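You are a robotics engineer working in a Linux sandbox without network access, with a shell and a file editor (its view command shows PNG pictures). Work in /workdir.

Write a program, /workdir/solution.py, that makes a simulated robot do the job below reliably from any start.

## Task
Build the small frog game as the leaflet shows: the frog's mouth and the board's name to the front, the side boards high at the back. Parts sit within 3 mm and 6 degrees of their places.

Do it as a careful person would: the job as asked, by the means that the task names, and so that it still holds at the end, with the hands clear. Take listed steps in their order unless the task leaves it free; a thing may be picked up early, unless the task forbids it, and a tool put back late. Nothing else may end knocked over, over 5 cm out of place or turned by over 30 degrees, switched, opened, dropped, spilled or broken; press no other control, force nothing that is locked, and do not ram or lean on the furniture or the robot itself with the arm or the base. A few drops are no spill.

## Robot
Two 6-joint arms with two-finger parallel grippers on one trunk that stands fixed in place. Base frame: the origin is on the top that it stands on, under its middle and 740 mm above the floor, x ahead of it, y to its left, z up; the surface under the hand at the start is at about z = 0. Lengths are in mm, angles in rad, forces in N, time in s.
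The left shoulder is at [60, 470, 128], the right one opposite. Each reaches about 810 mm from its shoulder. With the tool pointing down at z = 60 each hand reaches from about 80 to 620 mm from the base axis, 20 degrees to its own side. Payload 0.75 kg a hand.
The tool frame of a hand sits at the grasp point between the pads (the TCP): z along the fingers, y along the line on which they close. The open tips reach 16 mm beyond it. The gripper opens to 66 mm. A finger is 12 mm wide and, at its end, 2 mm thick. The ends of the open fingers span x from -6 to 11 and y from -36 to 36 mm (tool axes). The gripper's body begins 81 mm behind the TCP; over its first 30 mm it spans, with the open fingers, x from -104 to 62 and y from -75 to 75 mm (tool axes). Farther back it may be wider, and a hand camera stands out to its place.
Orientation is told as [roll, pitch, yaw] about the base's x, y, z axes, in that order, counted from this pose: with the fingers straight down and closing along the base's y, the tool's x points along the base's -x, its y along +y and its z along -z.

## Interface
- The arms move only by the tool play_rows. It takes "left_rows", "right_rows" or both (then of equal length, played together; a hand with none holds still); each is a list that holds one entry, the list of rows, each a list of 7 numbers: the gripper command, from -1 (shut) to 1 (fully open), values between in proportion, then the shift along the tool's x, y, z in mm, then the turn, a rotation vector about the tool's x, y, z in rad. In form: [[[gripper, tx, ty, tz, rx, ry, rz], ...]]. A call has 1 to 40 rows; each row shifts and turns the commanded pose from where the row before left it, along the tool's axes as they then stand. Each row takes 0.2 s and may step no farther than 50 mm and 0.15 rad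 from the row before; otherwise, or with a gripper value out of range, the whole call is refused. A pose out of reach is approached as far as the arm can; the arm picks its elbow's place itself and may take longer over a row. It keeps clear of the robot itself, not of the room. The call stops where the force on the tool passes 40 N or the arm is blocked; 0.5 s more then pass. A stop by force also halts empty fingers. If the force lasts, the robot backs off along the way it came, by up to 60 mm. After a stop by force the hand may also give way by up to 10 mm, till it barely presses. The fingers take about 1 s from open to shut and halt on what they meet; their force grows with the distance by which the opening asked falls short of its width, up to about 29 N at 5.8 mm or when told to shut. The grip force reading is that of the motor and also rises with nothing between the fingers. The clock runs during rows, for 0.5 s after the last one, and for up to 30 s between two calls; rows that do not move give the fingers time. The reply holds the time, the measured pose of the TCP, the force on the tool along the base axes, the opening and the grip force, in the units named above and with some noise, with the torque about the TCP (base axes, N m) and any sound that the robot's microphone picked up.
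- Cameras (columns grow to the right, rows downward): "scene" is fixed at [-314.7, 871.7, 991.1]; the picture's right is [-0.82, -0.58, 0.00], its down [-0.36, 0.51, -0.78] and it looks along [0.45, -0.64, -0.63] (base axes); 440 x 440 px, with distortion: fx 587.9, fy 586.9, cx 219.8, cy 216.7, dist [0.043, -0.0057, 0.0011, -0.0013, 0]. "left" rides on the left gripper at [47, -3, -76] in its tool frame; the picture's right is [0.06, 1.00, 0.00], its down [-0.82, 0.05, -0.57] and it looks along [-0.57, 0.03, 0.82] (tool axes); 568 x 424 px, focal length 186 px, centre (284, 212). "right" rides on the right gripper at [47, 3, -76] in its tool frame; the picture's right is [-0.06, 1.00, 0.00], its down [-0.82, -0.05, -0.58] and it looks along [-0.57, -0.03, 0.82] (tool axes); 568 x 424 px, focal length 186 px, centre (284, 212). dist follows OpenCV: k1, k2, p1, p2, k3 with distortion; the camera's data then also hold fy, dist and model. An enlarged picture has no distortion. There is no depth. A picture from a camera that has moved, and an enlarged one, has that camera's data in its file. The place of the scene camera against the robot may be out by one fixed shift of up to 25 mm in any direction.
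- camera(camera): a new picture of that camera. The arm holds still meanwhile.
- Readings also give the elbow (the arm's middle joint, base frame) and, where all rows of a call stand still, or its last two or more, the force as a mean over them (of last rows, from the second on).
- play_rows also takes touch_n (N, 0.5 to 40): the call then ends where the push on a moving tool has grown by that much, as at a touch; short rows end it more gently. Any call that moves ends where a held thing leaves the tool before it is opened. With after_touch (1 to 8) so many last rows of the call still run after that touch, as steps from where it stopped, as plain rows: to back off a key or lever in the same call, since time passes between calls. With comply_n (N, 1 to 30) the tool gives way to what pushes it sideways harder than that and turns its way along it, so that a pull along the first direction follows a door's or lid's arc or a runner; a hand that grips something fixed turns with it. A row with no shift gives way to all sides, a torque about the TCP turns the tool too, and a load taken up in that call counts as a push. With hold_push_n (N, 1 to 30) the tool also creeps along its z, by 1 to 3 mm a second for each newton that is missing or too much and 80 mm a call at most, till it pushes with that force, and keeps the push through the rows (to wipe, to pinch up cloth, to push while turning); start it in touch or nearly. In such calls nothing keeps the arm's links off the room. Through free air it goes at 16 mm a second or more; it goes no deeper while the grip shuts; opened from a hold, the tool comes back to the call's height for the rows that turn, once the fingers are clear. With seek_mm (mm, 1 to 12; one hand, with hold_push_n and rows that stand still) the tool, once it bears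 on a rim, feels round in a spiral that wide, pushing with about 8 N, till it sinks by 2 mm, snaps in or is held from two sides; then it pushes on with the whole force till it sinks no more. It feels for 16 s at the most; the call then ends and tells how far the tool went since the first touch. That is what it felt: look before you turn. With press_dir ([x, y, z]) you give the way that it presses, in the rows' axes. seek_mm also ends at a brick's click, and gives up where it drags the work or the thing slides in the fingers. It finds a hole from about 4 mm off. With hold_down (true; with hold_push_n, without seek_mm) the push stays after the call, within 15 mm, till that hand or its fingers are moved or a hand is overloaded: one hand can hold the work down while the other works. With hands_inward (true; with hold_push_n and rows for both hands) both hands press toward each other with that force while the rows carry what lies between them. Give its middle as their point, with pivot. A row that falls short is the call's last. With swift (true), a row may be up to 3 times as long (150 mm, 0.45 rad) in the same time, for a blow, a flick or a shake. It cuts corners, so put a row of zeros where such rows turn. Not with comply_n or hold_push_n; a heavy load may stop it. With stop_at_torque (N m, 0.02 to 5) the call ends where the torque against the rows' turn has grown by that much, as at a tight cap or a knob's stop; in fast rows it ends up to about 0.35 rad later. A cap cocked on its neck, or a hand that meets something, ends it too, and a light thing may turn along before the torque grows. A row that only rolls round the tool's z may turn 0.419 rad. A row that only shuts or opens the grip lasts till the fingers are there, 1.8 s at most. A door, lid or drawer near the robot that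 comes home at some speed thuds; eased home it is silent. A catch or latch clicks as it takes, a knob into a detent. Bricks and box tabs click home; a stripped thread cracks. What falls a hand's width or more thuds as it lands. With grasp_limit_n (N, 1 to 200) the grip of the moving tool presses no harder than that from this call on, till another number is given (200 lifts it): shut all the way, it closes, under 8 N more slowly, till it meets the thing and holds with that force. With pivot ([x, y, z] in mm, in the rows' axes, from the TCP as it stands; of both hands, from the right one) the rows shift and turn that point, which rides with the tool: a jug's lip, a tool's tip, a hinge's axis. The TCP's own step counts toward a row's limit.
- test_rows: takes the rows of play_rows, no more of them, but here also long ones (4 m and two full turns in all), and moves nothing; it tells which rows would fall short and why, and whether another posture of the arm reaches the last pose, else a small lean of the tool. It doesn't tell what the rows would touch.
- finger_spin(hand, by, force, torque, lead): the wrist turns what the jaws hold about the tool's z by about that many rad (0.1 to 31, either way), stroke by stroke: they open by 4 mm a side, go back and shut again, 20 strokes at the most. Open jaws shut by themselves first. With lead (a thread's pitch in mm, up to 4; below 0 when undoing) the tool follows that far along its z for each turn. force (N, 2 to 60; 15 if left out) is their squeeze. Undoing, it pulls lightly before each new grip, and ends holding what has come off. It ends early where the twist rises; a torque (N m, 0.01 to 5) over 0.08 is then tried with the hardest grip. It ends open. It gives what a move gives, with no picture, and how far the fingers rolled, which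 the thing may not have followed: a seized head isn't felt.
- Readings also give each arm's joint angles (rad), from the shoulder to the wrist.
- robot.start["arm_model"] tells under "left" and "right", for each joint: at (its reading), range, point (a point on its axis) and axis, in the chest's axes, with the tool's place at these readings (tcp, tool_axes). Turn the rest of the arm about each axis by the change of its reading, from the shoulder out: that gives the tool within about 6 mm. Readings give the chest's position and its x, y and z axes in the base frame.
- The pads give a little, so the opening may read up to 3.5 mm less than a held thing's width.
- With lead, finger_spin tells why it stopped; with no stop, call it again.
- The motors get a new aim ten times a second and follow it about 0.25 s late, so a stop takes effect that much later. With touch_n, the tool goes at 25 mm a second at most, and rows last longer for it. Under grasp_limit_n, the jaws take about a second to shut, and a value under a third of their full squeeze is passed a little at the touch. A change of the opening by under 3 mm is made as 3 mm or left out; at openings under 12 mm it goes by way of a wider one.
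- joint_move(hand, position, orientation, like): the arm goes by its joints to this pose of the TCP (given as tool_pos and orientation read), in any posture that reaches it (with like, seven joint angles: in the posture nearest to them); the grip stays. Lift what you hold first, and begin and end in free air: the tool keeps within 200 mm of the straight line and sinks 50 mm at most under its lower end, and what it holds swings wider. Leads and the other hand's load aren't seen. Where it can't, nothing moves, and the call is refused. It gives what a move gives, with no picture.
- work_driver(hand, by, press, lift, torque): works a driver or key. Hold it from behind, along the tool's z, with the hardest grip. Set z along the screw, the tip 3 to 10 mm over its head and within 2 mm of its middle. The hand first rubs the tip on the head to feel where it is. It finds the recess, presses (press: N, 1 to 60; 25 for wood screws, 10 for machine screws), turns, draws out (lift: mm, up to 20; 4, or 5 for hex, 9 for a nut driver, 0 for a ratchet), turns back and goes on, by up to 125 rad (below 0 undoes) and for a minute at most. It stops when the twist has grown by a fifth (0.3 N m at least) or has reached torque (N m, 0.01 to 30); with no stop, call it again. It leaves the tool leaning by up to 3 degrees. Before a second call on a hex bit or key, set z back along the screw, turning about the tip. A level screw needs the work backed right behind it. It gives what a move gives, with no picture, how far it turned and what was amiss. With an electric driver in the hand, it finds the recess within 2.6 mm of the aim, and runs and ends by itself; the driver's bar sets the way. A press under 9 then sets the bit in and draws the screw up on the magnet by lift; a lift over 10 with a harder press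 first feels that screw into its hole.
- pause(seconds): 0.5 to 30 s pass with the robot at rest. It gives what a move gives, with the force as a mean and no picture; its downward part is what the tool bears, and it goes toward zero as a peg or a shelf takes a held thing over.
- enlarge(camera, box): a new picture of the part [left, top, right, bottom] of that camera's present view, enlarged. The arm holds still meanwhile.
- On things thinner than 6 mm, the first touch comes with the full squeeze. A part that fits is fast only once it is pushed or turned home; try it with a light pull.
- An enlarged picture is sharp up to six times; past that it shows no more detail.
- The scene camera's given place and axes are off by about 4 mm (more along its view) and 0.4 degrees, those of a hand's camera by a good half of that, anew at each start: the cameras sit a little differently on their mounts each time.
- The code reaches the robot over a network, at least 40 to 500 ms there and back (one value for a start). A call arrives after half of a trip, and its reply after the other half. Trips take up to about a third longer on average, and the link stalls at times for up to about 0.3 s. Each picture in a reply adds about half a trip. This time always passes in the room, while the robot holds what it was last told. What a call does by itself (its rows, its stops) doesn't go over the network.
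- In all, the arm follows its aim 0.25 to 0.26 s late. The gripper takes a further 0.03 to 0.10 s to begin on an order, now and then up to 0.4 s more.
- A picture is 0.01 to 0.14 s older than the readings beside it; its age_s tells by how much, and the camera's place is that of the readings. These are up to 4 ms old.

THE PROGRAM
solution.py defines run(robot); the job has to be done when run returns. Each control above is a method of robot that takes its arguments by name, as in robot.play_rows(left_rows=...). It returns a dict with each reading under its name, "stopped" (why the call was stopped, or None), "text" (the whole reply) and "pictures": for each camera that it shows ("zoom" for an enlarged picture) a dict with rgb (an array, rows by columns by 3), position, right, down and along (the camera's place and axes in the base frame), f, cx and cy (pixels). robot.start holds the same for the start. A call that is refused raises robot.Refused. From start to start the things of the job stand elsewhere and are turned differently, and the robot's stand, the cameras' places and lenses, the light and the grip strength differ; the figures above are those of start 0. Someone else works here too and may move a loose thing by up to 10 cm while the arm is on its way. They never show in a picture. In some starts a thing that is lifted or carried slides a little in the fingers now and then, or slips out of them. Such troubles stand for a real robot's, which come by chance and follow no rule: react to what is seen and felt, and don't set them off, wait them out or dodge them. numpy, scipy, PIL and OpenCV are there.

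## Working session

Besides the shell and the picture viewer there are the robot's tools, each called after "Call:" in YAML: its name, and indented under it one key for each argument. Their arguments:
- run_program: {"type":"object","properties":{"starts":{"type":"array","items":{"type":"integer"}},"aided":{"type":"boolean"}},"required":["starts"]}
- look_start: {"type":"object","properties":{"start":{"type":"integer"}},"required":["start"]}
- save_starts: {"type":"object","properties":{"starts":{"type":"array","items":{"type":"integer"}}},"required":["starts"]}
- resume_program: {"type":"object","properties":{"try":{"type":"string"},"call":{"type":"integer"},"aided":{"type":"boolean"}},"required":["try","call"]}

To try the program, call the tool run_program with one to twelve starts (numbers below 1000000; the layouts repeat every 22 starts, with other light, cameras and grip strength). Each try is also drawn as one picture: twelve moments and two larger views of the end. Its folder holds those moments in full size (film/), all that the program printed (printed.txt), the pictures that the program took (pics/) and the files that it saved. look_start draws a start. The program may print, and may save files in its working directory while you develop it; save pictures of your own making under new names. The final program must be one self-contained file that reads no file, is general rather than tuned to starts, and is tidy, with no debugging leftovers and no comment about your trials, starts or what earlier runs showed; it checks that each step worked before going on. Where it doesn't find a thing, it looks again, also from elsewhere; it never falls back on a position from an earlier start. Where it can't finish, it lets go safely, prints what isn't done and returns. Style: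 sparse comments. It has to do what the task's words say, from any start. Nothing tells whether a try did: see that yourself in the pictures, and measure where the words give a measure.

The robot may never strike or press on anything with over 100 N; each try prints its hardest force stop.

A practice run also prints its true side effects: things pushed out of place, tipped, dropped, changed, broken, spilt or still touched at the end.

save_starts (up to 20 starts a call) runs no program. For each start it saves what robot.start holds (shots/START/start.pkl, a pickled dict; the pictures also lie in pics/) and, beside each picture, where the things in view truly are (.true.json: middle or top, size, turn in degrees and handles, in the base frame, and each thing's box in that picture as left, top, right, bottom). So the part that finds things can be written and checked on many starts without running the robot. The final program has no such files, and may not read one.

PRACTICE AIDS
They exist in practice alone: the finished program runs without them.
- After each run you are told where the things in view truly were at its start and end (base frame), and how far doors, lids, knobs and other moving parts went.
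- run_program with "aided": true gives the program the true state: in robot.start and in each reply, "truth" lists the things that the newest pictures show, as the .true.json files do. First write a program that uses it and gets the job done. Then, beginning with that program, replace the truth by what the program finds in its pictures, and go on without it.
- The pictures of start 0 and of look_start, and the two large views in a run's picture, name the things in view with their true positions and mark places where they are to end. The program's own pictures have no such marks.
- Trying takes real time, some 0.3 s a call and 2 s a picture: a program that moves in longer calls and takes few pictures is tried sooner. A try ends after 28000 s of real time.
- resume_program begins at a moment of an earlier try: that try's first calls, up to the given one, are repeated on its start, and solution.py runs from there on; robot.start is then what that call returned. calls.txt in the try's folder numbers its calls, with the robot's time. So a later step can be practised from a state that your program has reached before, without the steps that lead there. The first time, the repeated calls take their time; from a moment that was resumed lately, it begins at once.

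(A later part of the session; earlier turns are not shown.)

```bash
cd /workdir && cat src/f_plan.py src/g_sight.py
```

```text
# ---------------------------------------------------------------- planning

APPROACH, HOVER = 70.0, 30.0
AIM = turn(-7 * DEG * EY) @ EZ
WAY_COST = np.array([1.0, 1.0, 1.0, 0.5, 0.5, 0.35])
LOOKS = np.array([turn(EZ * a) @ turn(EY * tilt * DEG) @ turn(EZ * (roll - a)) @ DOWN
                  for tilt, n in ((0, 1), (14, 6), (28, 12), (42, 18), (56, 24), (68, 24))
                  for a in np.arange(n) * 2 * np.pi / n for roll in np.arange(16) * np.pi / 8])


class Thing:
    """Something in the room; it may ride on a carrier, which is an arm or the box."""

    def __init__(self, kind, T=None, carrier=None):
        self.kind, self.seat, self.grasp = kind, None, None
        self.put(T, carrier)

    def put(self, T, carrier=None):
        self.carrier = carrier
        self.local = T if carrier is None else inverse(carrier.T) @ T

    @property
    def T(self):
        return self.local if self.carrier is None else self.carrier.T @ self.local

    @property
    def width(self):
        return self.grasp.width

    @property
    def fallen(self):
        return lean_of(self.T) > 0.3 and not isinstance(self.carrier, Arm)

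    @property
    def grasps(self):
        return self.kind.rescues(self.T) if self.fallen else self.kind.grasps

    def moved(self, off):
        """Its pose after this small step about its middle."""
        middle = pose(p=self.kind.shape.middle)
        return self.T @ middle @ step(off) @ inverse(middle)

    @property
    def hold(self):
        return Route(0, self.carrier, Grasp(inverse(self.local), self.width, self.grasp.opening, firm=self.grasp.firm))


class Route:
    """An arm's grasp and the pose that it takes the part to: a seat, a stop on the way, or the taker's hand."""

    def __init__(self, cost, arm, grasp, goal=None, seat=None, taker=None):
        self.cost, self.arm, self.grasp, self.goal, self.seat, self.taker = cost, arm, grasp, goal, seat, taker


def cheapest(routes):
    return min((r for r in routes if r and r.cost < np.inf), key=lambda r: r.cost, default=None)


class Planner:
    """Knows where things are, and finds grasps, stops on the way, viewpoints and free paths."""

    def __init__(self, robot):
        self.arms = [Arm(robot, "left"), Arm(robot, "right")]
        self.box = Calibration(self.arms)
        self.fixed = [(POLE, np.eye(4))] + [(FOOT, flat(*arm.shoulder[:2])) for arm in self.arms]
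        self.body = Room(self.fixed)
        self.things = [Thing(kind) for kind, seats in STEPS for _ in seats] + [Thing(BOX, self.box.T, self.box)]
        self.unseen, self.failures = [], []

    def partner(self, arm):
        return self.arms[arm is self.arms[0]]

    def nearest(self, point):
        return min(self.arms, key=lambda arm: np.linalg.norm(point - arm.shoulder))

    def load(self, arm):
        return next((t for t in self.things if t.carrier is arm), None)

    def known(self, *skip):
        return [t for t in self.things if t.local is not None and t not in skip]

    def loose(self):
        return [t for t in self.known() if t.kind.tint and t.seat is None]

    def room(self, *skip, extra=()):
        sides = [(BEYOND, flat(0, y)) for y in (0, -1780)]
        return Room([*self.fixed, *sides, *((t.kind.bulk, t.T) for t in self.known(*skip)), *self.unseen, *extra])

    @staticmethod
    def clearance(arm, room, T, width, cargo=None):
        """cargo: a shape and its pose in the tool's frame."""
        (gripper, _), (_, fore), (_, upper) = arm.bodies(T, width)
        least = room.clearance(LINK, fore, room.clearance(gripper, T))
        least = min(least, LINK.distance(apply(inverse(upper) @ T, gripper.skin)).min() - 10, arm.leeway(T, gripper))
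        if cargo:
            shape, C = cargo[0], T @ cargo[1]
            own = LINK.distance(apply(inverse(upper) @ C, shape.skin)).min()
            least = min(own, room.clearance(shape, C, least))
        return least

    def strain(self, arm, room, T, opening, rise, strict=True):
        """How awkward it is to come to the tool pose T, and to rise from it; infinite if it can't be done."""
        if T[2, 2] > -0.6:
            return np.inf
        poses = [T, shifted(T, rise * EZ), backed(T, APPROACH), backed(T, APPROACH / 2)]
        slack = min(arm.slack(P) for P in poses[:3])
        if slack < (0.17 if strict else 0.03):
            return np.inf
        least = 30
        for P in poses:
            least = min(least, self.clearance(arm, room, P, opening))
            if least < (3 if strict else 0.5):
                return np.inf
        grazing = max((T @ arm.mount)[2, 2] + 0.7, 0)
        cramped = 50 - self.body.clearance(hand(FULL_OPEN), T, 50, table=False)
        failed = sum(each is arm and near(T, F, 20, 0.2) for each, F in self.failures)
        return (8 * max(0.5 - slack, 0) + 0.15 * max(12 - least, 0) + 6 * (1 + T[2, 2]) + 8 * grazing
                + 0.1 * cramped + 6 * failed)

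    def holds(self, grasps, T, room, rise, strict, release=False):
        """The arms that can hold a part at T by one of these grasps."""
        routes = [Route(g.cost + self.strain(arm, room, T @ g.T, g.width + 12 if release else g.opening, rise, strict),
                        arm, g, T) for arm in self.arms for g in grasps]
        return sorted((r for r in routes if r.cost < np.inf), key=lambda r: r.cost)

    def onward(self, part, seats, holds, strict=True):
        """The best way on from one of these holds: to a seat, else to where another grasp can take over."""
        kind, room = part.kind, self.room(part)
        goals = [(self.box.T @ seat @ flat(0, 0, 0, 2 * np.pi * k / kind.turns), seat)
                 for seat in seats for k in range(kind.turns)]
        rise = kind.depth + HOVER
        routes = [Route(h.cost + self.strain(h.arm, room, goal @ h.grasp.T, h.grasp.width + 12, rise, strict),
                        h.arm, h.grasp, goal, seat) for h in holds if h.grasp.firm for goal, seat in goals]
        best = cheapest(routes)
        if not holds or best and best.cost < 16:
            return best
        firm = [g for g in kind.grasps if g.firm]
        takers = sorted((r for goal, _ in goals for r in self.holds(firm, goal, room, rise, strict, True)), key=lambda r: r.cost)
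        if kind in BOARDS:
            return cheapest([best, self.handover(part, room, holds, takers, strict)])
        return cheapest([best, self.stopover(self.stops(part, room), room, holds, takers, strict)])

    def best_move(self, parts, seats):
        """One of these parts and its route to one of these seats, the seat farthest from the parts first."""
        held = {t: [t.hold] for t in parts if t.carrier in self.arms}
        shoulder = self.nearest(np.mean([t.T[:3, 3] for t in parts], axis=0)).shoulder
        for strict in (False,) if held else (True, False):
            holds = held or {t: self.holds(t.kind.grasps, t.T, self.room(t), 30, strict) for t in parts}
            for seat in sorted(seats, key=lambda seat: -np.linalg.norm((self.box.T @ seat)[:3, 3] - shoulder)):
                moves = [(route, t) for t in holds if (route := self.onward(t, [seat], holds[t], strict))]
                if moves:
                    return min(moves, key=lambda move: move[0].cost)
        return None

    def next_move(self, kind, seats):
        """The route and the part to move next: one of this kind, or else one that is in its way."""
        loose = self.loose()
        held = [t for t in loose if t.carrier in self.arms]
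        parts = [t for t in held or loose if t.kind is kind]
        ready = [t for t in parts if not t.fallen]
        if move := ready and self.best_move(ready, seats):
            return move
        for part in held or [t for t in parts if t.fallen]:
            if route := self.aside(part):
                return route, part
        pairs = [(part, other) for part in parts for other in loose if other is not part and not held]
        for part, other in sorted(pairs, key=lambda p: np.linalg.norm((p[0].T - p[1].T)[:3, 3]))[:4]:
            counts = [len(self.holds(part.grasps, part.T, self.room(part, t), 30, False)) for t in (other, None)]
            if counts[0] > counts[1] and (route := self.aside(other)):
                return route, other
        return None

    def aside(self, part):
        """A route that stands a part up in a roomy place, or first lays it so that it can be stood up."""
        if part.kind in BOARDS:
            return None
        room, held, grasps = self.room(part), part.carrier in self.arms, part.grasps
        holds = [part.hold] if held else self.holds(grasps, part.T, room, 30, False)
        best = [g for g in grasps if not part.fallen or g.cost < min(other.cost for other in grasps) + 3]
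        routes = []
        for h in [h for h in holds if held or h.grasp in best][:4]:
            stops = self.stops(part, room, 40, part.kind.laid(h.grasp.T[:3, 2], SET_TILT))
            routes += [Route(h.cost + self.strain(h.arm, room, T @ h.grasp.T, h.grasp.width + 12, HOVER, False), h.arm, h.grasp, T)
                       for poses in itertools.islice(stops, 200) for T in poses
                       if held or part.fallen or not near(T, part.T, 100, np.pi)]
        if (route := cheapest(routes)) or not part.fallen:
            return route
        holds = sorted((Route(h.cost - h.grasp.cost, h.arm, h.grasp) for h in holds), key=lambda h: h.cost)
        takers = [Route(g.cost, arm, g) for g in best for arm in self.arms]
        return self.stopover(self.stops(part, room, 40, part.kind.laid(-part.T[2, :3])), room, holds[:3], takers, False)

    def stops(self, part, room, gap=8, rest=np.eye(4)):
        """Free poses on the box's top and on the table where the part can rest, those between the arms first."""
        base, box, upright = part.kind.bulk.corners[part.kind.bulk.corners[:, 2] < 0.1], self.box.T, lean_of(rest) < 0.01
        turns = part.kind.turns if upright else 1
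        spots = [apply(box, (x, y, 0)) for x in np.arange(-138, 139, 23) for y in np.arange(-112, 113, 22.4) if upright]
        spots += [np.array([x, y, 0.0]) for x in range(90, 500, 50) for y in range(-400, 401, 50)]
        for spot in sorted(spots, key=lambda p: np.hypot(0.3 * (p[0] - 170), p[1])):
            for yaw in np.arange(12 // turns) * np.pi / 6:
                T = flat(*spot, yaw) @ rest
                feet = apply(inverse(box) @ T, base)[:, :2]
                if spot[2] and ((np.abs(feet) > (152, 127)).any()
                                or np.linalg.norm(feet[:, None] - HOLES, axis=2).min() < 21):
                    continue
                if room.clearance(part.kind.bulk, shifted(T, 9 * EZ), gap + 1, table=False) > gap:
                    yield [T @ flat(0, 0, 0, 2 * np.pi * k / turns) for k in range(turns)]

    def stopover(self, stops, room, holds, takers, strict):
        routes = []
        for poses in itertools.islice(stops, 400 if holds and takers else 0):
            bring = cheapest(Route(h.cost + self.strain(h.arm, room, T @ h.grasp.T, h.grasp.width + 12, HOVER, strict),
                                   h.arm, h.grasp, T) for h in holds[:8] for T in poses)
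            if bring:
                bring.cost += 10 + min(t.cost + self.strain(t.arm, room, T @ t.grasp.T, t.grasp.opening, 30, strict)
                                       for t in takers[:16] for T in poses)
            if bring and bring.cost < np.inf:
                routes.append(bring)
                if len(routes) > 12:
                    break
        return cheapest(routes)

    def handover(self, part, room, holds, takers, strict):
        places = [flat(x, y, z, s * yaw * DEG) @ pose(turn(EY * pitch)) for z in (200, 240) for x in (200, 260, 320)
                  for y in (-60, 0, 60) for yaw in (90, 60, 120) for s in (1, -1)
                  for pitch in ((0, 0.4, -0.4) if part.carrier in self.arms else (0,))]
        places = [T for T in places if room.clearance(part.kind.bulk, T) > 25]
        pairs = [(h, t) for h in holds for t in takers if h.arm is not t.arm]
        routes = []

        @functools.cache
        def strains(route):
            return np.array([self.strain(route.arm, room, T @ route.grasp.T, 30, 0, strict) for T in places])

        for h, t in sorted(pairs, key=lambda p: p[0].cost + p[1].cost):
            apart = min(Room([(hand(30), backed(h.grasp.T, a))]).clearance(hand(30), backed(t.grasp.T, b), table=False)
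                        for a, b in ((0, 0), (0, APPROACH), (APPROACH, 0)))
            if apart < (25 if strict else 18):
                continue
            for T, cost in zip(places, strains(h) + strains(t)):
                if cost < np.inf and self.clearance(t.arm, Room(h.arm.bodies(T @ h.grasp.T, 30)), T @ t.grasp.T, 30) > 18:
                    routes.append(Route(10 + h.cost + t.cost + cost, h.arm, h.grasp, T, taker=t))
            if len(routes) > 20:
                break
        return cheapest(routes)

    def viewpoint(self, arm, target, distance, wish, subject=None):
        """A free tool pose whose camera has the target in plain sight ahead; wish gives each orientation's cost."""
        partner = self.partner(arm)
        room = self.room(extra=partner.bodies())
        blockers = [(t.kind.bulk, t.T) for t in self.known(subject)] + partner.bodies()[1:]
        now, choices = arm.q, []
        for R, scale in itertools.product(LOOKS, (1, 1.25)):
            T = pose(R, target - R @ (arm.mount[:3, 3] + AIM * distance * scale))
            slack = arm.slack(T)
            if slack > 0.12:
                effort = np.abs(joints(arm.shoulder, T) - now) @ WAY_COST
                choices.append((wish(R) + 0.1 * effort + scale + max(0.4 - slack, 0), T))
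        for _, T in sorted(choices, key=lambda c: c[0]):
            eye = apply(T, arm.mount[:3, 3])
            if not any(shape.hides(apply(inverse(W), [target]), apply(inverse(W), eye), 0)[0] for shape, W in blockers):
                if self.clearance(arm, room, T, FULL_OPEN) > 28:
                    return T
        return None

    def path(self, arm, goal):
        """Tool poses along straight lines in joint space, round the obstacles by way of raised poses."""
        load, shoulder = self.load(arm), arm.shoulder
        cargo = load and (load.kind.bulk, load.local)
        width = max(arm.width, arm.opening)
        room = self.room(load, extra=self.partner(arm).bodies())
        ends = [arm.T, goal]
        leeway = [self.clearance(arm, room, T, width, cargo) - 1.5 for T in ends]
        nodes = [joints(shoulder, T) for T in ends]
        for T in ends:
            inward = unit((shoulder - T[:3, 3]) * (1, 1, 0))
            for up, pull in itertools.product((0, 40, 90, 150, 220), (0, 70, 160, -90)):
                q = joints(shoulder, shifted(T, up * EZ + pull * inward))
                nodes += [np.clip(q, JOINT_LOW + 0.1, JOINT_HIGH - 0.1)] if up or pull else []
        nodes += [np.array([swing, lift, 1.5, 0, 1.6, roll]) for swing in np.linspace(nodes[0][0], nodes[1][0], 3)
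                  for lift in (-0.45, 0) for roll in np.linspace(nodes[0][5], nodes[1][5], 3)]
        nodes = np.array(nodes)

        def stretch(i, j, pace):
            change = nodes[j] - nodes[i]
            length = np.linalg.norm(np.diff([forward(shoulder, nodes[i] + change * t)[:3, 3]
                                             for t in (0, 0.5, 1)], axis=0), axis=1).sum()
            n = int(max(length / pace, np.abs(change).max() * 290 / pace)) + 1
            return [forward(shoulder, nodes[i] + change * t) for t in eased(n)]

        def free(T, wish):
            margin = min(wish, *(gap + wish / 72 * np.linalg.norm(T[:3, 3] - end[:3, 3]) for gap, end in zip(leeway, ends)))
            return self.clearance(arm, room, T, width, cargo) > margin

        for wish in (28, 18, 11, 6)[not load:]:
            cost = np.abs(nodes[:, None] - nodes) @ WAY_COST + 0.25
            cost[:, [i for i in range(2, len(nodes)) if not free(forward(shoulder, nodes[i]), wish)]] = 0
            passed = set()
            for _ in range(150):
                before = dijkstra(cost, indices=0, return_predecessors=True)[1]
                if before[1] < 0:
                    break
                legs = [(before[1], 1)]
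                while legs[0][0]:
                    legs.insert(0, (before[legs[0][0]], legs[0][0]))
                for leg in legs:
                    if leg not in passed and not all(free(T, wish) for T in stretch(*leg, wish)):
                        cost[leg] = 0
                        break
                    passed.add(leg)
                else:
                    return [T for leg in legs for T in stretch(*leg, 24 if load else 32)]
        raise Unreachable(f"no free way for the {arm.side} arm")

# ---------------------------------------------------------------- sighting

STANDING = spread(30, 30, 1.5, 0.012, 0.012, 0.3)
SLOTTED = spread(3, 10, 1.5, 0.012, 0.012, 0.05)
FALLEN = spread(30, 30, 4, 0.15, 0.15, 0.3)
SEATED = spread(4, 4, 5, 0.08, 0.08, 0.1)
GROOVED = spread(1, 1, 2, 0.01, 0.03, 0.01)
HELD = spread(8, 1.5, 8, 0.025, 0.12, 0.025)
TWISTED = spread(8, 8, 8, 0.15, 0.15, 0.05)
HALF_TURN = flat(0, 0, 0, np.pi)


def resting(T):
    """The doubt about a part that rests at T, in its own axes."""
    into = adjoint(pose(T[:3, :3].T))
    return into @ (STANDING if lean_of(T) < 0.03 else FALLEN) @ into.T


def right_way_up(views, kind, fit, others, margin):
    """A post looks much the same turned end over end; takes that pose if it fits better by the margin."""
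    if kind is not POST:
        return fit
    T = fit.T @ pivoted(np.eye(4), turn(EY * np.pi), kind.shape.middle)
    other = refine(views, kind.shape, T, resting(T), others, (3, 2, 2), T)
    return other if other.share > fit.share + margin else fit


def shows_face(view, T):
    return abs(unit(apply(inverse(T), view.T[:3, 3]) - (0, 0, 50))[1]) > 0.17


def lettered(view, T, others):
    """The name board's pose, turned round if need be so that the lettering is on its -y face; None if unseen."""
    eye = apply(inverse(T), view.T[:3, 3])
    face = apply(T, block(np.linspace(-80, 80, 33), [3 * np.sign(eye[1])], np.linspace(52, 74, 12)))
    seen = view.sees(face, others).reshape(33, 12)
    redness = sample(view.hues, view.project(face).reshape(33, 12, 2))[..., 1]
    strokes = np.abs(np.diff(redness, axis=0))[seen[1:] & seen[:-1]]
    if len(strokes) < 180 or not shows_face(view, T):
        return None
    gold = np.percentile(strokes, 70) > -0.17 * np.percentile(redness[seen], 20)
    return T if gold == (eye[1] < 0) else T @ HALF_TURN


class Watcher(Planner):
    """Moves the cameras about and measures the poses of things that are roughly known."""

    def travel(self, arm, goal):
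        arm.follow(self.path(arm, goal))
        self.box.leave(arm)
        if np.linalg.norm(difference(arm.T, goal)[:3]) > 25:
            raise Unreachable(f"the {arm.side} arm fell short")

    def visit(self, arm, goal):
        """Goes to a viewpoint if there is one and a way to it."""
        try:
            if goal is not None:
                self.travel(arm, goal)
        except Unreachable:
            return False
        return goal is not None

    def rest(self, arm):
        if np.linalg.norm(difference(arm.T, arm.home)[:3]) > 30:
            self.travel(arm, arm.home)

    def blockers(self, subject, arm, margin=0):
        """What may hide the subject from this arm's camera, or from any other, with the margin to give it."""
        things = [(t.kind.bulk, t.T, margin + (t.kind not in (BOX, HOLDER))) for t in self.known(subject)]
        for each in self.arms:
            things += [each.in_view()] if each is arm else [(shape, T, margin + 3) for shape, T in each.bodies()]
        return things + [(shape, T, margin + 3) for shape, T in self.fixed]

    def sight_box(self, arm):
        """Measures the box against the arm; returns the picture, or None if the box isn't where it was."""
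        view, doubt, T = arm.look(), self.box.doubt(arm), self.box.T
        sigma = np.sqrt(np.diag(doubt))
        guesses = [T]
        if sigma[3:].max() > 0.012:
            guesses = [pivoted(shifted(T, dz * EZ), turn(view.T[:3, 2] * a), view.T[:3, 3])
                       for a in (0, 0.04, -0.04, 0.08, -0.08) for dz in (0, 8, -8)]
        others = self.blockers(next(t for t in self.things if t.kind is BOX), arm)
        fit = search([view], BOX.shape, guesses, 9 * doubt + spread(2, 2, 2, 0.015, 0.015, 0.015), [others],
                     min(8 + 3 * sigma[:3].max(), 65), keep=4 if len(guesses) == 1 else 8, grain=1.5)
        if fit.share < 0.55 or fit.count < 30:
            return None
        seen = inverse(view.T) @ fit.T
        if not self.box.update(arm, seen, fit.cov):
            self.box.put_box(T)
            if not self.box.update(arm, seen, fit.cov):
                return None
        return View(view.rgb, view.f, view.centre, arm.T @ arm.lens())

    def sight(self, arms, part, rounds, reach):
        """The best fit from these rounds of guesses, each with its doubt; a good one ends the search."""
        shape, best = part.kind.shape, Fit(part.T)
        views = [arm.look_at(apply(part.T, shape.corners), reach + 12).of_kind(part.kind) for arm in arms]
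        others = [self.blockers(part, arm) for arm in arms]
        for guesses, doubt in rounds:
            fit = search(views, shape, guesses, doubt, others, reach, keep=4 if len(guesses) < 9 else 9)
            best = max(best, fit, key=lambda f: f.merit)
            if best.share > (0.8 if part.kind in BOARDS else 0.68):
                break
        if best.count < 20 or views[0].fill(part.kind, best.T, others[0]) < 0.15:
            return Fit(part.T)
        if part.kind is NAME and best.share > 0.6 and (T := lettered(views[0], best.T, others[0])) is not None:
            best.T = T
        return right_way_up(views, part.kind, best, others, 0.08)

    def sight_standing(self, arm, part):
        """Measures a part before it's taken. A board shows only its edge then, which tells little but its side."""
        T, slotted = part.T, part.kind in BOARDS and not part.fallen
        turns = [(0, 0.03, -0.03) * 3] if slotted else [(0, 0.12, -0.12), (0.25, -0.25, 0.4, -0.4)]
        rounds = [([pivoted(T, turn(EZ * a), apply(T, part.kind.shape.middle)) for a in each],
                   SLOTTED if slotted else resting(T)) for each in turns]
        fit = self.sight([arm], part, rounds, 10 if slotted else 16)
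        seen = fit.share > (0.7 if slotted else 0.55)
        if seen:
            part.put(fit.T, part.carrier)
        return seen

    def sight_held(self, watcher, part):
        """Measures the part in the hand; it may have slid between the fingers, or turned about their line."""
        holder, board = part.carrier, part.kind in BOARDS
        pitch = np.clip(4 / part.kind.shape.radius, 0.03, 0.1)
        turns = sorted(pitch * np.arange(-int(0.85 / pitch), int(0.85 / pitch) + 1), key=abs)
        down = holder.T[:3, :3] @ unit(holder.T[2, :3] * (-1, 0, -1))
        rounds = [[shifted(holder.T @ pose(turn(EY * a)) @ part.local, down * slide) for slide in slides for a in turns]
                  for slides in ((0,), (10, 20, 30, -10))]
        rounds += [[T @ HALF_TURN for T in rounds[0]]] if part.kind is SIDE else []
        into = adjoint(inverse(part.local))
        rounds = [(guesses, into @ HELD @ into.T) for guesses in rounds]
        if not board:
            middle = apply(part.T, part.kind.shape.middle)
            rounds.append(([shifted(pivoted(part.T, holder.T[:3, :3] @ turn((roll, a, 0)) @ holder.T[:3, :3].T, middle), down * slide)
                            for slide in (0, 10) for a in (0, 0.25, -0.25) for roll in (0.2, -0.2, 0.45, -0.45, 0.7, -0.7)],
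                           into @ TWISTED @ into.T))
        fit = self.sight(list(dict.fromkeys([watcher, holder])), part, rounds, 25 if board else 18)
        seen = fit.share > (0.6 if board else 0.5)
        if seen:
            part.put(fit.T, holder)
        return seen

    def tipped(self, watcher, board):
        """Tells whether an end of the held board has caught on something and stayed behind."""
        before = board.local
        if self.sight_held(watcher, board) and abs(board.T[2, 0]) > 0.1:
            return True
        board.local = before
        return False

    def face(self, arm, board):
        """Takes the arm's camera to where it sees a board's face, from above the box if it can."""
        T = board.T
        inward = T[:3, 1] * np.sign(T[:3, 1] @ (self.box.T - T)[:3, 3])

        def wish(R):
            across = R @ AIM @ inward
            return 6 * abs(abs(across) - 0.8) + 0.5 * (across > 0) + 3 * (1 - abs(R[:, 1] @ T[:3, 0]))

        goal = self.viewpoint(arm, apply(T, (0, 0, 25)), 270, wish, board)
        if goal is None:
            raise Trouble("no view of the board")
        self.travel(arm, goal)

    def calibrate(self, arm):
        """Sights the box from several sides and with the hand rolled, to learn the arm's errors."""
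        side, sightings = np.sign(arm.shoulder[1]), []
        for roll, tilt, distance in ((0.9, 0, 250), (2.2, 0.2, 200), (-0.5, 0.35, 200), (1.2, 0.6, 230)):
            outward = unit((self.box.T[:3, 3] - arm.shoulder) * (1, 1, 0))
            wish = turn(np.cross(outward, EZ) * tilt) @ turn(-EZ * side * roll) @ DOWN
            target = self.box.T[:3, 3] - 30 * outward
            goal = self.viewpoint(arm, target + 2 * EZ, distance,
                                  lambda R: 3 - np.trace(wish.T @ R) + 4 * max((R @ arm.mount[:3, 2])[2] + 0.7, 0))
            if self.visit(arm, goal) and (view := self.sight_box(arm)):
                sightings.append((view, self.blockers(None, arm)))
        self.rest(arm)
        if len(sightings) < 2:
            raise Trouble(f"the {arm.side} camera doesn't make out the box")
        return sightings
```

```bash
cd /workdir && cat src/h_survey.py dev/hook.py
```

```text
# ------------------------------------------------------------------ survey

SPOTS = block(range(-120, 700, 60), range(-540, 541, 60), (20,))
TILE = [142, 0, 426, 212]
LOW_THINGS = Shape([block((-100, 900), (-700, 700), (0, 125))], spacing=200)
FAR_THINGS = Shape([block((520, 900), (-330, 330), (0, 280))], spacing=200)


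def sweep(view, others, kind, xs, ys, z, yaws, doubt):
    guesses = [flat(x, y, z, yaw) for x in xs for y in ys for yaw in yaws]
    return search([view], kind.shape, guesses, doubt, [others], 36, keep=12, grain=3)


class Surveyor(Watcher):
    """Finds things whose places aren't known."""

    def __init__(self, robot):
        super().__init__(robot)
        self.lost, self.vain_scans, self.falls, self.hints = None, 0, False, []

    def lose(self, part):
        """Forgets where a part is, and with a board the others that share its holder."""
        self.lost, self.falls, self.hints = part.T[:3, 3], True, []
        for each in [part] + [t for t in self.loose() if t.kind in BOARDS and part.kind in BOARDS]:
            each.local = each.carrier = each.seat = None

    def floor(self, points):
        """The height of what lies under these points: the box's top or the table."""
        return BOX_TOP * (np.abs(apply(inverse(self.box.T), points)[..., :2]) < (160, 135)).all(axis=-1)

    def missing(self, kind=None):
        return [t for t in self.things if t.local is None and kind in (None, t.kind)]

    def overlook(self, arm, target, distance, wish, subject=None):
        if self.load(arm):
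            return False
        partner = self.partner(arm)
        if np.linalg.norm((partner.T[:3, 3] - target)[:2]) < 400:
            self.rest(partner)
        return self.visit(arm, self.viewpoint(arm, np.array(target, float), distance, wish, subject))

    def find_box(self):
        for x, arm in itertools.product((260, 380, 180), self.arms):
            if self.overlook(arm, (x, 0, 90), 340, lambda R: 3 * (1 + R[2, 2]) + R[0, 0]):
                view, others, doubt = arm.look(), [arm.in_view()], spread(60, 60, 15, 0.05, 0.05, 0.2)
                T = sweep(view, others, BOX, range(160, 461, 60), range(-120, 181, 60), BOX_TOP,
                          np.arange(48) * np.pi / 24, doubt).T
                fit = search([view], BOX.shape, [T, T @ HALF_TURN], doubt, [others], 15, grain=1.5)
                if fit.share > 0.6 and fit.count > 250:
                    self.box.put_box(fit.T)
                    if self.sight_box(arm):
                        return
        raise Trouble("the box isn't found")

    def find_leaflet(self, views, others):
        doubt, fits = spread(60, 60, 1, 0.003, 0.003, 0.2), []
        rough = [view.coarse(np.array([600, 0, 100]), 3) for view in views]
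        for view, hiding in zip(views, others):
            T = sweep(view, hiding, LEAFLET, range(520, 761, 60), range(-120, 241, 60), 0,
                      np.arange(-120, -59, 7.5) * DEG, doubt).T
            fits.append(refine(rough, LEAFLET.shape, T, doubt, others, (8, 6, 4, 3, 2), T))
        fit = max(fits, key=lambda f: f.merit, default=Fit(None))
        if fit.share > 0.5:
            self.things.append(Thing(LEAFLET, fit.T))
            self.unseen.pop()

    def survey(self):
        self.unseen = [(LOW_THINGS, np.eye(4)), (FAR_THINGS, np.eye(4))]
        for arm in self.arms:
            self.rest(arm)
        self.find_box()
        self.find_leaflet(*zip(*(sighting for arm in self.arms for sighting in self.calibrate(arm))))
        self.lost = self.box.T[:3, 3]

    def patches(self, view, others, tint, size):
        """The pixels round which this tint gathers where no known thing is, the strongest first."""
        box = self.box.T
        cover = view.silhouette(MARKS, box)
        for shape, T, _ in others:
            outline = cv2.dilate(view.silhouette(shape, T), np.ones((9, 9)))
            cover |= outline & ~cv2.erode(view.silhouette(BOX.shape, box), np.ones((7, 7))) if shape is BOX.bulk else outline
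        like = cv2.resize(view.likeness(tint) * (cover == 0), None, fx=0.25, fy=0.25, interpolation=cv2.INTER_AREA)
        like = cv2.GaussianBlur(like, (0, 0), size * view.f / view.T[2, 3] / 4, borderType=cv2.BORDER_CONSTANT)
        peaks = np.argwhere((like >= cv2.dilate(like, np.ones((7, 7)))) & (like > 0.14))
        return [p[::-1] * 4 + 1.5 for p in sorted(peaks, key=lambda p: -like[tuple(p)])[:8]]

    def identify(self, view, others, kind, pixel):
        """The best fit of a part round this pixel, on the box's top or on the table."""
        fits, board = [], kind in BOARDS
        for rest in kind.rests if self.falls or self.vain_scans else kind.rests[:1]:
            upright, middle = lean_of(rest) < 0.3, apply(rest, kind.shape.middle)
            floor = self.floor(view.onto(pixel, BOX_TOP + middle[2])) or 6 * (board and upright)
            x, y, _ = view.onto(pixel, floor + middle[2])
            if not (-190 < x < 760 and abs(y) < 580):
                continue
            yaws = np.arange(0, 360 / (kind.turns if upright else 1), 7.5 if board else 15) * DEG
            guesses = [flat(x, y, floor, yaw) @ shifted(rest, dx * kind.shape.radius * EX - middle * (1, 1, 0))
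                       for yaw in yaws for dx in ((0, 0.5, -0.5) if kind.shape.radius > 50 else (0,))]
            fits.append(search([view.of_kind(kind)], kind.shape, guesses, resting(rest), [others],
                               40 if board else 20, keep=15 if board else 8, grain=1.5 if board else 0.7))
            if not upright and not board and fits[-1].share > 0.3:
                T, middle = fits[-1].T, apply(fits[-1].T, kind.shape.middle) - middle * EZ - floor * EZ
                level = pivoted(T, turn(np.cross(T[:3, :3] @ rest[2, :3], EZ)), apply(T, kind.shape.middle))
                fits.append(search([view], kind.shape, [shifted(level, -middle[2] * EZ)], resting(rest), [others], 25))
        fit = max(fits, key=lambda f: f.merit, default=Fit(np.eye(4)))
        return right_way_up([view], kind, fit, [others], 0) if lean_of(fit.T) > 0.3 else fit

    def admit(self, view, others, kind, fit):
        """Takes a fit for a missing part if it's in full view, in a free place, and good or seen from two sides."""
        T, holders, fill = fit.T, [t for t in self.things if t.kind is HOLDER], view.fill(kind, fit.T, others)
        upper = kind.bulk.skin[apply(T, kind.bulk.skin)[:, 2] >= apply(T, kind.shape.middle)[2]]
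        confirmed = any(k is kind and not near(eye, view.T, 40, np.pi) and near(T @ flat(0, 0, 0, 2 * np.pi * n / k.turns), F, 9, 0.25)
                        for k, F, eye in self.hints for n in range(k.turns))
        self.hints.append((kind, T, view.T))
        if (not self.missing(kind) or fit.share < (0.8 if kind in BOARDS else 0.62) or fit.count < 100 or fill < 0.25
                or not (confirmed or fit.share > 0.74 and fit.share * fill > 0.55 and lean_of(T) < 0.3)
                or view.sees(apply(T, upper), others).mean() < 0.85
                or Room([(t.kind.bulk, t.T) for t in self.known(*holders)]).clearance(kind.shape, T, table=False) < -4):
            return False
        T = lettered(view, T, others) if kind is NAME else T
        if T is None or kind is SIDE and not shows_face(view, T):
            return False
        self.missing(kind)[0].put(T, self.box if apply(T, kind.shape.middle)[2] > BOX_TOP else None)
        if kind in BOARDS and lean_of(T) < 0.3 and T[2, 3] < 20:
            self.things.append(Thing(HOLDER, flat(T[0, 3], T[1, 3], 0, yaw_of(T))))
        return True

    def discover(self, arm, view):
        """Finds the missing parts in a picture; returns the poses of what is worth a closer look."""
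        for part in self.loose():
            if part.carrier not in self.arms:
                others = self.blockers(part, arm)
                if view.sees(apply(part.T, part.kind.bulk.skin), others).mean() > 0.7 and view.fill(part.kind, part.T, others) < 0.15:
                    part.local = part.carrier = None
        leads = []
        for kinds in ([SIDE], [FROG, NAME], [POST, WHEEL], [STAND, BRIDGE]):
            tried = []
            while any(self.missing(kind) for kind in kinds):
                others = self.blockers(None, arm)
                fresh = [p for p in self.patches(view, others, kinds[0].tint, 14)
                         if all(np.linalg.norm(p - q) > 18 for q in tried)]
                if not fresh or len(tried) > 10:
                    break
                tried.append(fresh[0])
                fits = [(self.identify(view, others, kind, fresh[0]), kind) for kind in kinds
                        if kind is not NAME or self.missing(NAME)]
                fit, kind = max(fits, key=lambda f: f[0].merit * view.fill(f[1], f[0].T, others) ** 0.5)
                if not self.admit(view, others, kind, fit) and fit.count > 40 and (
                        fit.share * view.fill(kind, fit.T, others) > (0.18 if self.vain_scans or fit.count > 180 else 0.27)):
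                    leads.append((fit.merit, kind, fit.T))
        return leads

    def close_look(self, kind, T, slant, subject=None):
        """Takes a camera over a part, tilted about the part's x; returns the arm, or None."""
        target = apply(T, kind.shape.middle)
        along = unit(T[:3, 0] * (1, 1, 0)) if abs(T[2, 0]) < 0.9 else EX
        sight = turn(along * slant) @ -EZ

        def wish(R):
            return 12 * (1 - R @ AIM @ sight) + 3 * (kind in BOARDS) * (1 - abs(R[:, 1] @ along))

        for arm in sorted(self.arms, key=lambda arm: np.linalg.norm(target - arm.shoulder)):
            if self.overlook(arm, target, 280 if kind in BOARDS else 200, wish, subject):
                return arm
        return None

    def scan(self):
        """Looks over the table, outward from where something was lost, till nothing is missing."""
        sight = unit(np.array([(0, 0, -1), (0.3, 0.15, -1), (-0.2, -0.3, -1)][self.vain_scans % 3]))
        todo = SPOTS[np.argsort(np.linalg.norm((SPOTS - self.lost)[:, :2], axis=1))]
        todo = todo[Room(self.fixed + [(t.kind.bulk, t.T) for t in self.known() if t.kind is LEAFLET]).distance(todo) > 15]
        todo[:, 2] += self.floor(todo)
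        leads, followed = [], []

        def visits(kind, T):
            return sum(k is kind and near(T, F, 35, np.pi) for k, F in followed)

        while self.missing():
            leads = [(merit, kind, T) for merit, kind, T in leads if self.missing(kind) and visits(kind, T) < 2
                     and not any(near(T, t.T, 22, np.pi) for t in self.known() if t.kind.tint)]
            if leads and len(followed) < 20:
                leads.sort(key=lambda lead: lead[0])
                _, kind, T = leads.pop()
                arm = self.close_look(kind, T, 0.35 * (-1) ** len(followed))
                followed.append((kind, T))
            elif len(todo):
                spot, todo = todo[0], todo[1:]
                arm = self.nearest(spot)
                arm = arm if self.overlook(arm, spot, 300, lambda R: 6 * (1 - R @ AIM @ sight)) else None
            else:
                self.lost, self.vain_scans = None, self.vain_scans + 1
                raise Trouble("not found: " + ", ".join(t.kind.name for t in self.missing()))
            if arm:
                view = arm.look(TILE)
                leads += self.discover(arm, view)
                todo = todo[~view.sees(todo, self.blockers(None, arm, 4), border=40)]
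        self.lost, self.vain_scans = None, 0

# ---- development hook
import pickle, time, traceback, sys
np.set_printoptions(precision=1, suppress=True, linewidth=200)
LOG = []
class Spy:
    def __init__(s, robot): s.robot, s.start, s.Refused, s.n, s.truth, s.last, s.pics = robot, robot.start, robot.Refused, 0, robot.start.get('truth'), robot.start, 0
    def __getattr__(s, name):
        f = getattr(s.robot, name)
        def call(**k):
            r = f(**k); s.n += 1; s.pics += name in ('camera', 'enlarge')
            if r.get('truth') and name in ('camera', 'enlarge'): s.truth = r['truth']
            if name == 'play_rows': s.last = r
            if r.get('stopped'): say('STOP', r['stopped'], r.get('left_tool_pos'), r.get('right_tool_pos'), r.get('left_grip_width'), r.get('right_grip_width'))
            return r
        return call
SPY = None; W = None
OUT = open('log.txt', 'w')
def say(*a): print(f'[{SPY.n}]', *a, file=OUT, flush=True)
def f6(d): return f'{np.round(d[:3],1)} {np.round(d[3:]/DEG,1)}'
def true_near(kind, T):
    if not SPY.truth: return None
    c = [U @ flat(0, 0, 0, 2*np.pi*k/kind.turns) for K, U in truth_things(SPY.truth) if K is kind for k in range(kind.turns)]
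    return min(c, key=lambda U: np.linalg.norm(difference(T, U) * [1,1,1,30,30,30]), default=None)
NAMES = {id(k.shape): k for k in (BOX, FROG, STAND, WHEEL, BRIDGE, POST, NAME, SIDE, HOLDER, LEAFLET)}
_search = search
def search(views, shape, guesses, doubt, others, reach, **k):
    fit = _search(views, shape, guesses, doubt, others, reach, **k); kind = NAMES[id(shape)]
    caller = sys._getframe(1).f_code.co_name
    if caller == 'sight': caller = sys._getframe(2).f_code.co_name
    if caller == 'identify' or kind is LEAFLET: return fit
    U = true_near(kind, fit.T) if fit.share > .3 else None
    say(f'  #{len(LOG)} {caller} {kind.name} share {fit.share:.2f} n {fit.count} moved', f6(difference(guesses[0], fit.T)), '' if U is None else '| vs truth ' + f6(difference(U, fit.T)))
    LOG.append(dict(tag=caller, kind=kind.name, views=[pack(v, o) for v, o in zip(views, others)], fit=fit.T, share=fit.share, guesses=guesses, doubt=doubt, reach=reach, kw=k, truth=SPY.truth, call=SPY.n))
    return fit
def pack(v, others):
    if not hasattr(v, 'png'): v.png = cv2.imencode('.png', v.rgb)[1]
    return dict(png=v.png, f=v.f, centre=v.centre, T=v.T, others=[(s.solids, T, m) for s, T, m in others])
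def wrap(cls, name, after=None, before=None):
    f = getattr(cls, name)
    def g(s, *a, **k):
        if before: before(s, *a, **k)
        r = f(s, *a, **k)
        if after: after(s, r, *a, **k)
        return r
    setattr(cls, name, g)
def tilt(T): return round(np.arccos(-T[2, 2]) / DEG)
wrap(Planner, 'next_move', lambda s, r, *a: r and say('PLAN', r[1].kind.name, r[0].arm.side, 'from', r[1].T[:3, 3], 'to', r[0].goal[:3, 3], 'tilt', tilt(r[1].T @ r[0].grasp.T), 'cost %.1f' % r[0].cost, 'handover' if r[0].taker else 'stop lean %.0f' % (lean_of(r[0].goal) / DEG) if r[0].seat is None else '', 't %.0f' % SPY.last['time']))
wrap(Watcher, 'travel', lambda s, r, arm, goal: say(' travel', arm.side, goal[:3, 3], 'off', f6(difference(goal, arm.T))))
wrap(Calibration, 'update', lambda s, r, *a: r or say('  box sighting REJECTED'))
wrap(Arm, 'grip', lambda s, r, o: say(' grip', s.side, o, '->', s.width))
wrap(Arm, 'settle', lambda s, r, T, tol, *a, **k: say('  settle %.1f/%.1f' % (r, tol)))
_follow = Arm.follow
def follow(s, poses, free=True):
    _follow(s, poses, free)
    fr = sys._getframe(1)
    if fr.f_code.co_name == 'circle': fr = sys._getframe(2)
    if fr.f_code.co_name == 'lower' and not free:
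        say('  circle' if len(poses) == 24 else '  lower', fr.f_locals['stage'], 'at', f6(difference(fr.f_locals['goal'], fr.f_locals['part'].T)), 'F', np.array(SPY.last[s.side + '_wrist_force']), 'w', s.width)
Arm.follow = follow
wrap(Builder, 'lower', lambda s, r, *a: r or say('  BLOCKED'))
STATES = {}
SEATS = [s for _, ss in STEPS for s in ss]
def dump_state(W):
    who = lambda c: None if c is None else 'box' if c is W.box else W.arms.index(c)
    st = {k: v for k, v in W.arms[0].robot.start.items() if k not in ('pictures', 'text', 'truth')}
    st['pictures'] = {c: {k: v for k, v in p.items() if k != 'rgb'} for c, p in W.arms[0].robot.start['pictures'].items()}
    return pickle.dumps(dict(start=st, place=W.box.place, cov=W.box.cov, extra={k: v for k, v in vars(W).items() if k not in ('arms', 'box', 'things', 'views', 'survey', 'unseen', 'fixed', 'robot', 'body', 'failures', 'hints', 'aim', 'inspected', 'squared')},
        arms=[dict(error=a.error, fs=a.friction.state, fc=a.friction.cov, opening=a.opening, read=a.read, width=a.width, command=a.command) for a in W.arms],
        things=[(t.kind.name, t.local, who(t.carrier), next((i for i, s in enumerate(SEATS) if s is t.seat), None), t.grasp and vars(t.grasp)) for t in W.things]))
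def load_state(robot, blob):
    global SPY, W
    d = pickle.loads(blob); SPY = Spy(robot); SPY.start = d['start']
    for p in SPY.start['pictures'].values(): p['rgb'] = np.zeros((424, 568, 3), np.uint8)
    SPY.last = {**d['start'], **robot.start}
    W = Builder(SPY); W.box.place, W.box.cov = d['place'], d['cov']; vars(W).update(d['extra']); W.things = []
    for a, s in zip(W.arms, d['arms']):
        a.friction.state, a.friction.cov = s.pop('fs'), s.pop('fc'); vars(a).update(s)
    for name, local, who, seat, width in d['things']:
        t = Thing(next(k for k in NAMES.values() if k.name == name)); t.local = local; t.grasp = Grasp(**width) if isinstance(width, dict) else Grasp(None, width, width + 12) if width else None
        t.carrier = None if who is None else W.box if who == 'box' else W.arms[who]; t.seat = None if seat is None else SEATS[seat]; W.things.append(t)
def remember(*a, **k): STATES[SPY.n] = dump_state(W)
wrap(Planner, 'next_move', before=remember)
wrap(Builder, 'place', before=remember)
wrap(Builder, 'recover', before=lambda s: (say('TROUBLE', sys.exc_info()[1], 't %.0f' % SPY.last['time']), remember()))
wrap(Surveyor, 'scan', before=lambda s: (say('SCAN', s.lost, [t.kind.name for t in s.missing()]), remember()))
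def log_tile(s, arm, view):
    LOG.append(dict(tag='tile', kind=None, views=[pack(view, s.blockers(None, arm))], share=0, truth=SPY.truth, call=SPY.n, side=arm.side, box=s.box.T, known=[(t.kind.name, t.T) for t in s.known()]))
    say(f'  #{len(LOG)-1} tile', arm.side, view.T[:3, 3], [(t['name'], t['centre'], t['yaw'], t['tilt']) for t in SPY.truth or [] if t['tilt'] > 3])
wrap(Surveyor, 'discover', before=log_tile)
def log_admit(s, r, view, others, kind, fit):
    U = true_near(kind, fit.T)
    if r or fit.share > .5 and fit.count > 40: say('   ', 'ADMIT' if r else 'lead', kind.name, 'share %.2f n %d fill %.2f' % (fit.share, fit.count, view.fill(kind, fit.T, others)), fit.T[:3, 3], '' if U is None else '| vs truth ' + f6(difference(U, fit.T)))
wrap(Surveyor, 'admit', log_admit)
wrap(Surveyor, 'find_leaflet', lambda s, r, *a: say('LEAFLET', [t.T[:3, 3] if true_near(LEAFLET, t.T) is None else f6(difference(true_near(LEAFLET, t.T), t.T)) for t in s.known() if t.kind is LEAFLET]))
wrap(Builder, 'square', before=lambda s, p, a: (say('SQUARE', p.kind.name), remember()))
wrap(Builder, 'prop', before=lambda s, p: (say('PROP', p.kind.name), remember()))
wrap(Builder, 'inspect', lambda s, r, p, *a: say(' inspected', p.kind.name, 'off %.1f turned %.1f' % (r[0], r[3:].sum() / DEG), [(t['centre'], t['yaw'], t['tilt']) for t in SPY.truth or [] if t['name'].endswith(p.kind.name) and np.linalg.norm(t['centre'][:2] - p.T[:2, 3]) < 30]))
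RESUME = None
def main(W): W.build()
def run(robot):
    global SPY, W
    t0 = time.time()
    if RESUME: load_state(robot, RESUME[1]); SPY.n = RESUME[0]
    else: SPY = Spy(robot); W = Builder(SPY)
    try: main(W)
    except Exception: print(traceback.format_exc()[-400:]); say(traceback.format_exc())
    finally:
        say('END', [(t['name'], t['centre'], t['yaw'], t['tilt']) for t in SPY.truth or []])
        pickle.dump(LOG, open('log.pkl', 'wb')); pickle.dump(STATES, open('states.pkl', 'wb')); print('calls', SPY.n, 'pics', SPY.pics, 'real %.0f cpu %.0f' % (time.time() - t0, time.process_time()))
        for a in W.arms: say(a.side, np.round(a.error * 1e3, 0), np.round(a.friction.state.T * 1e3, 1))
```

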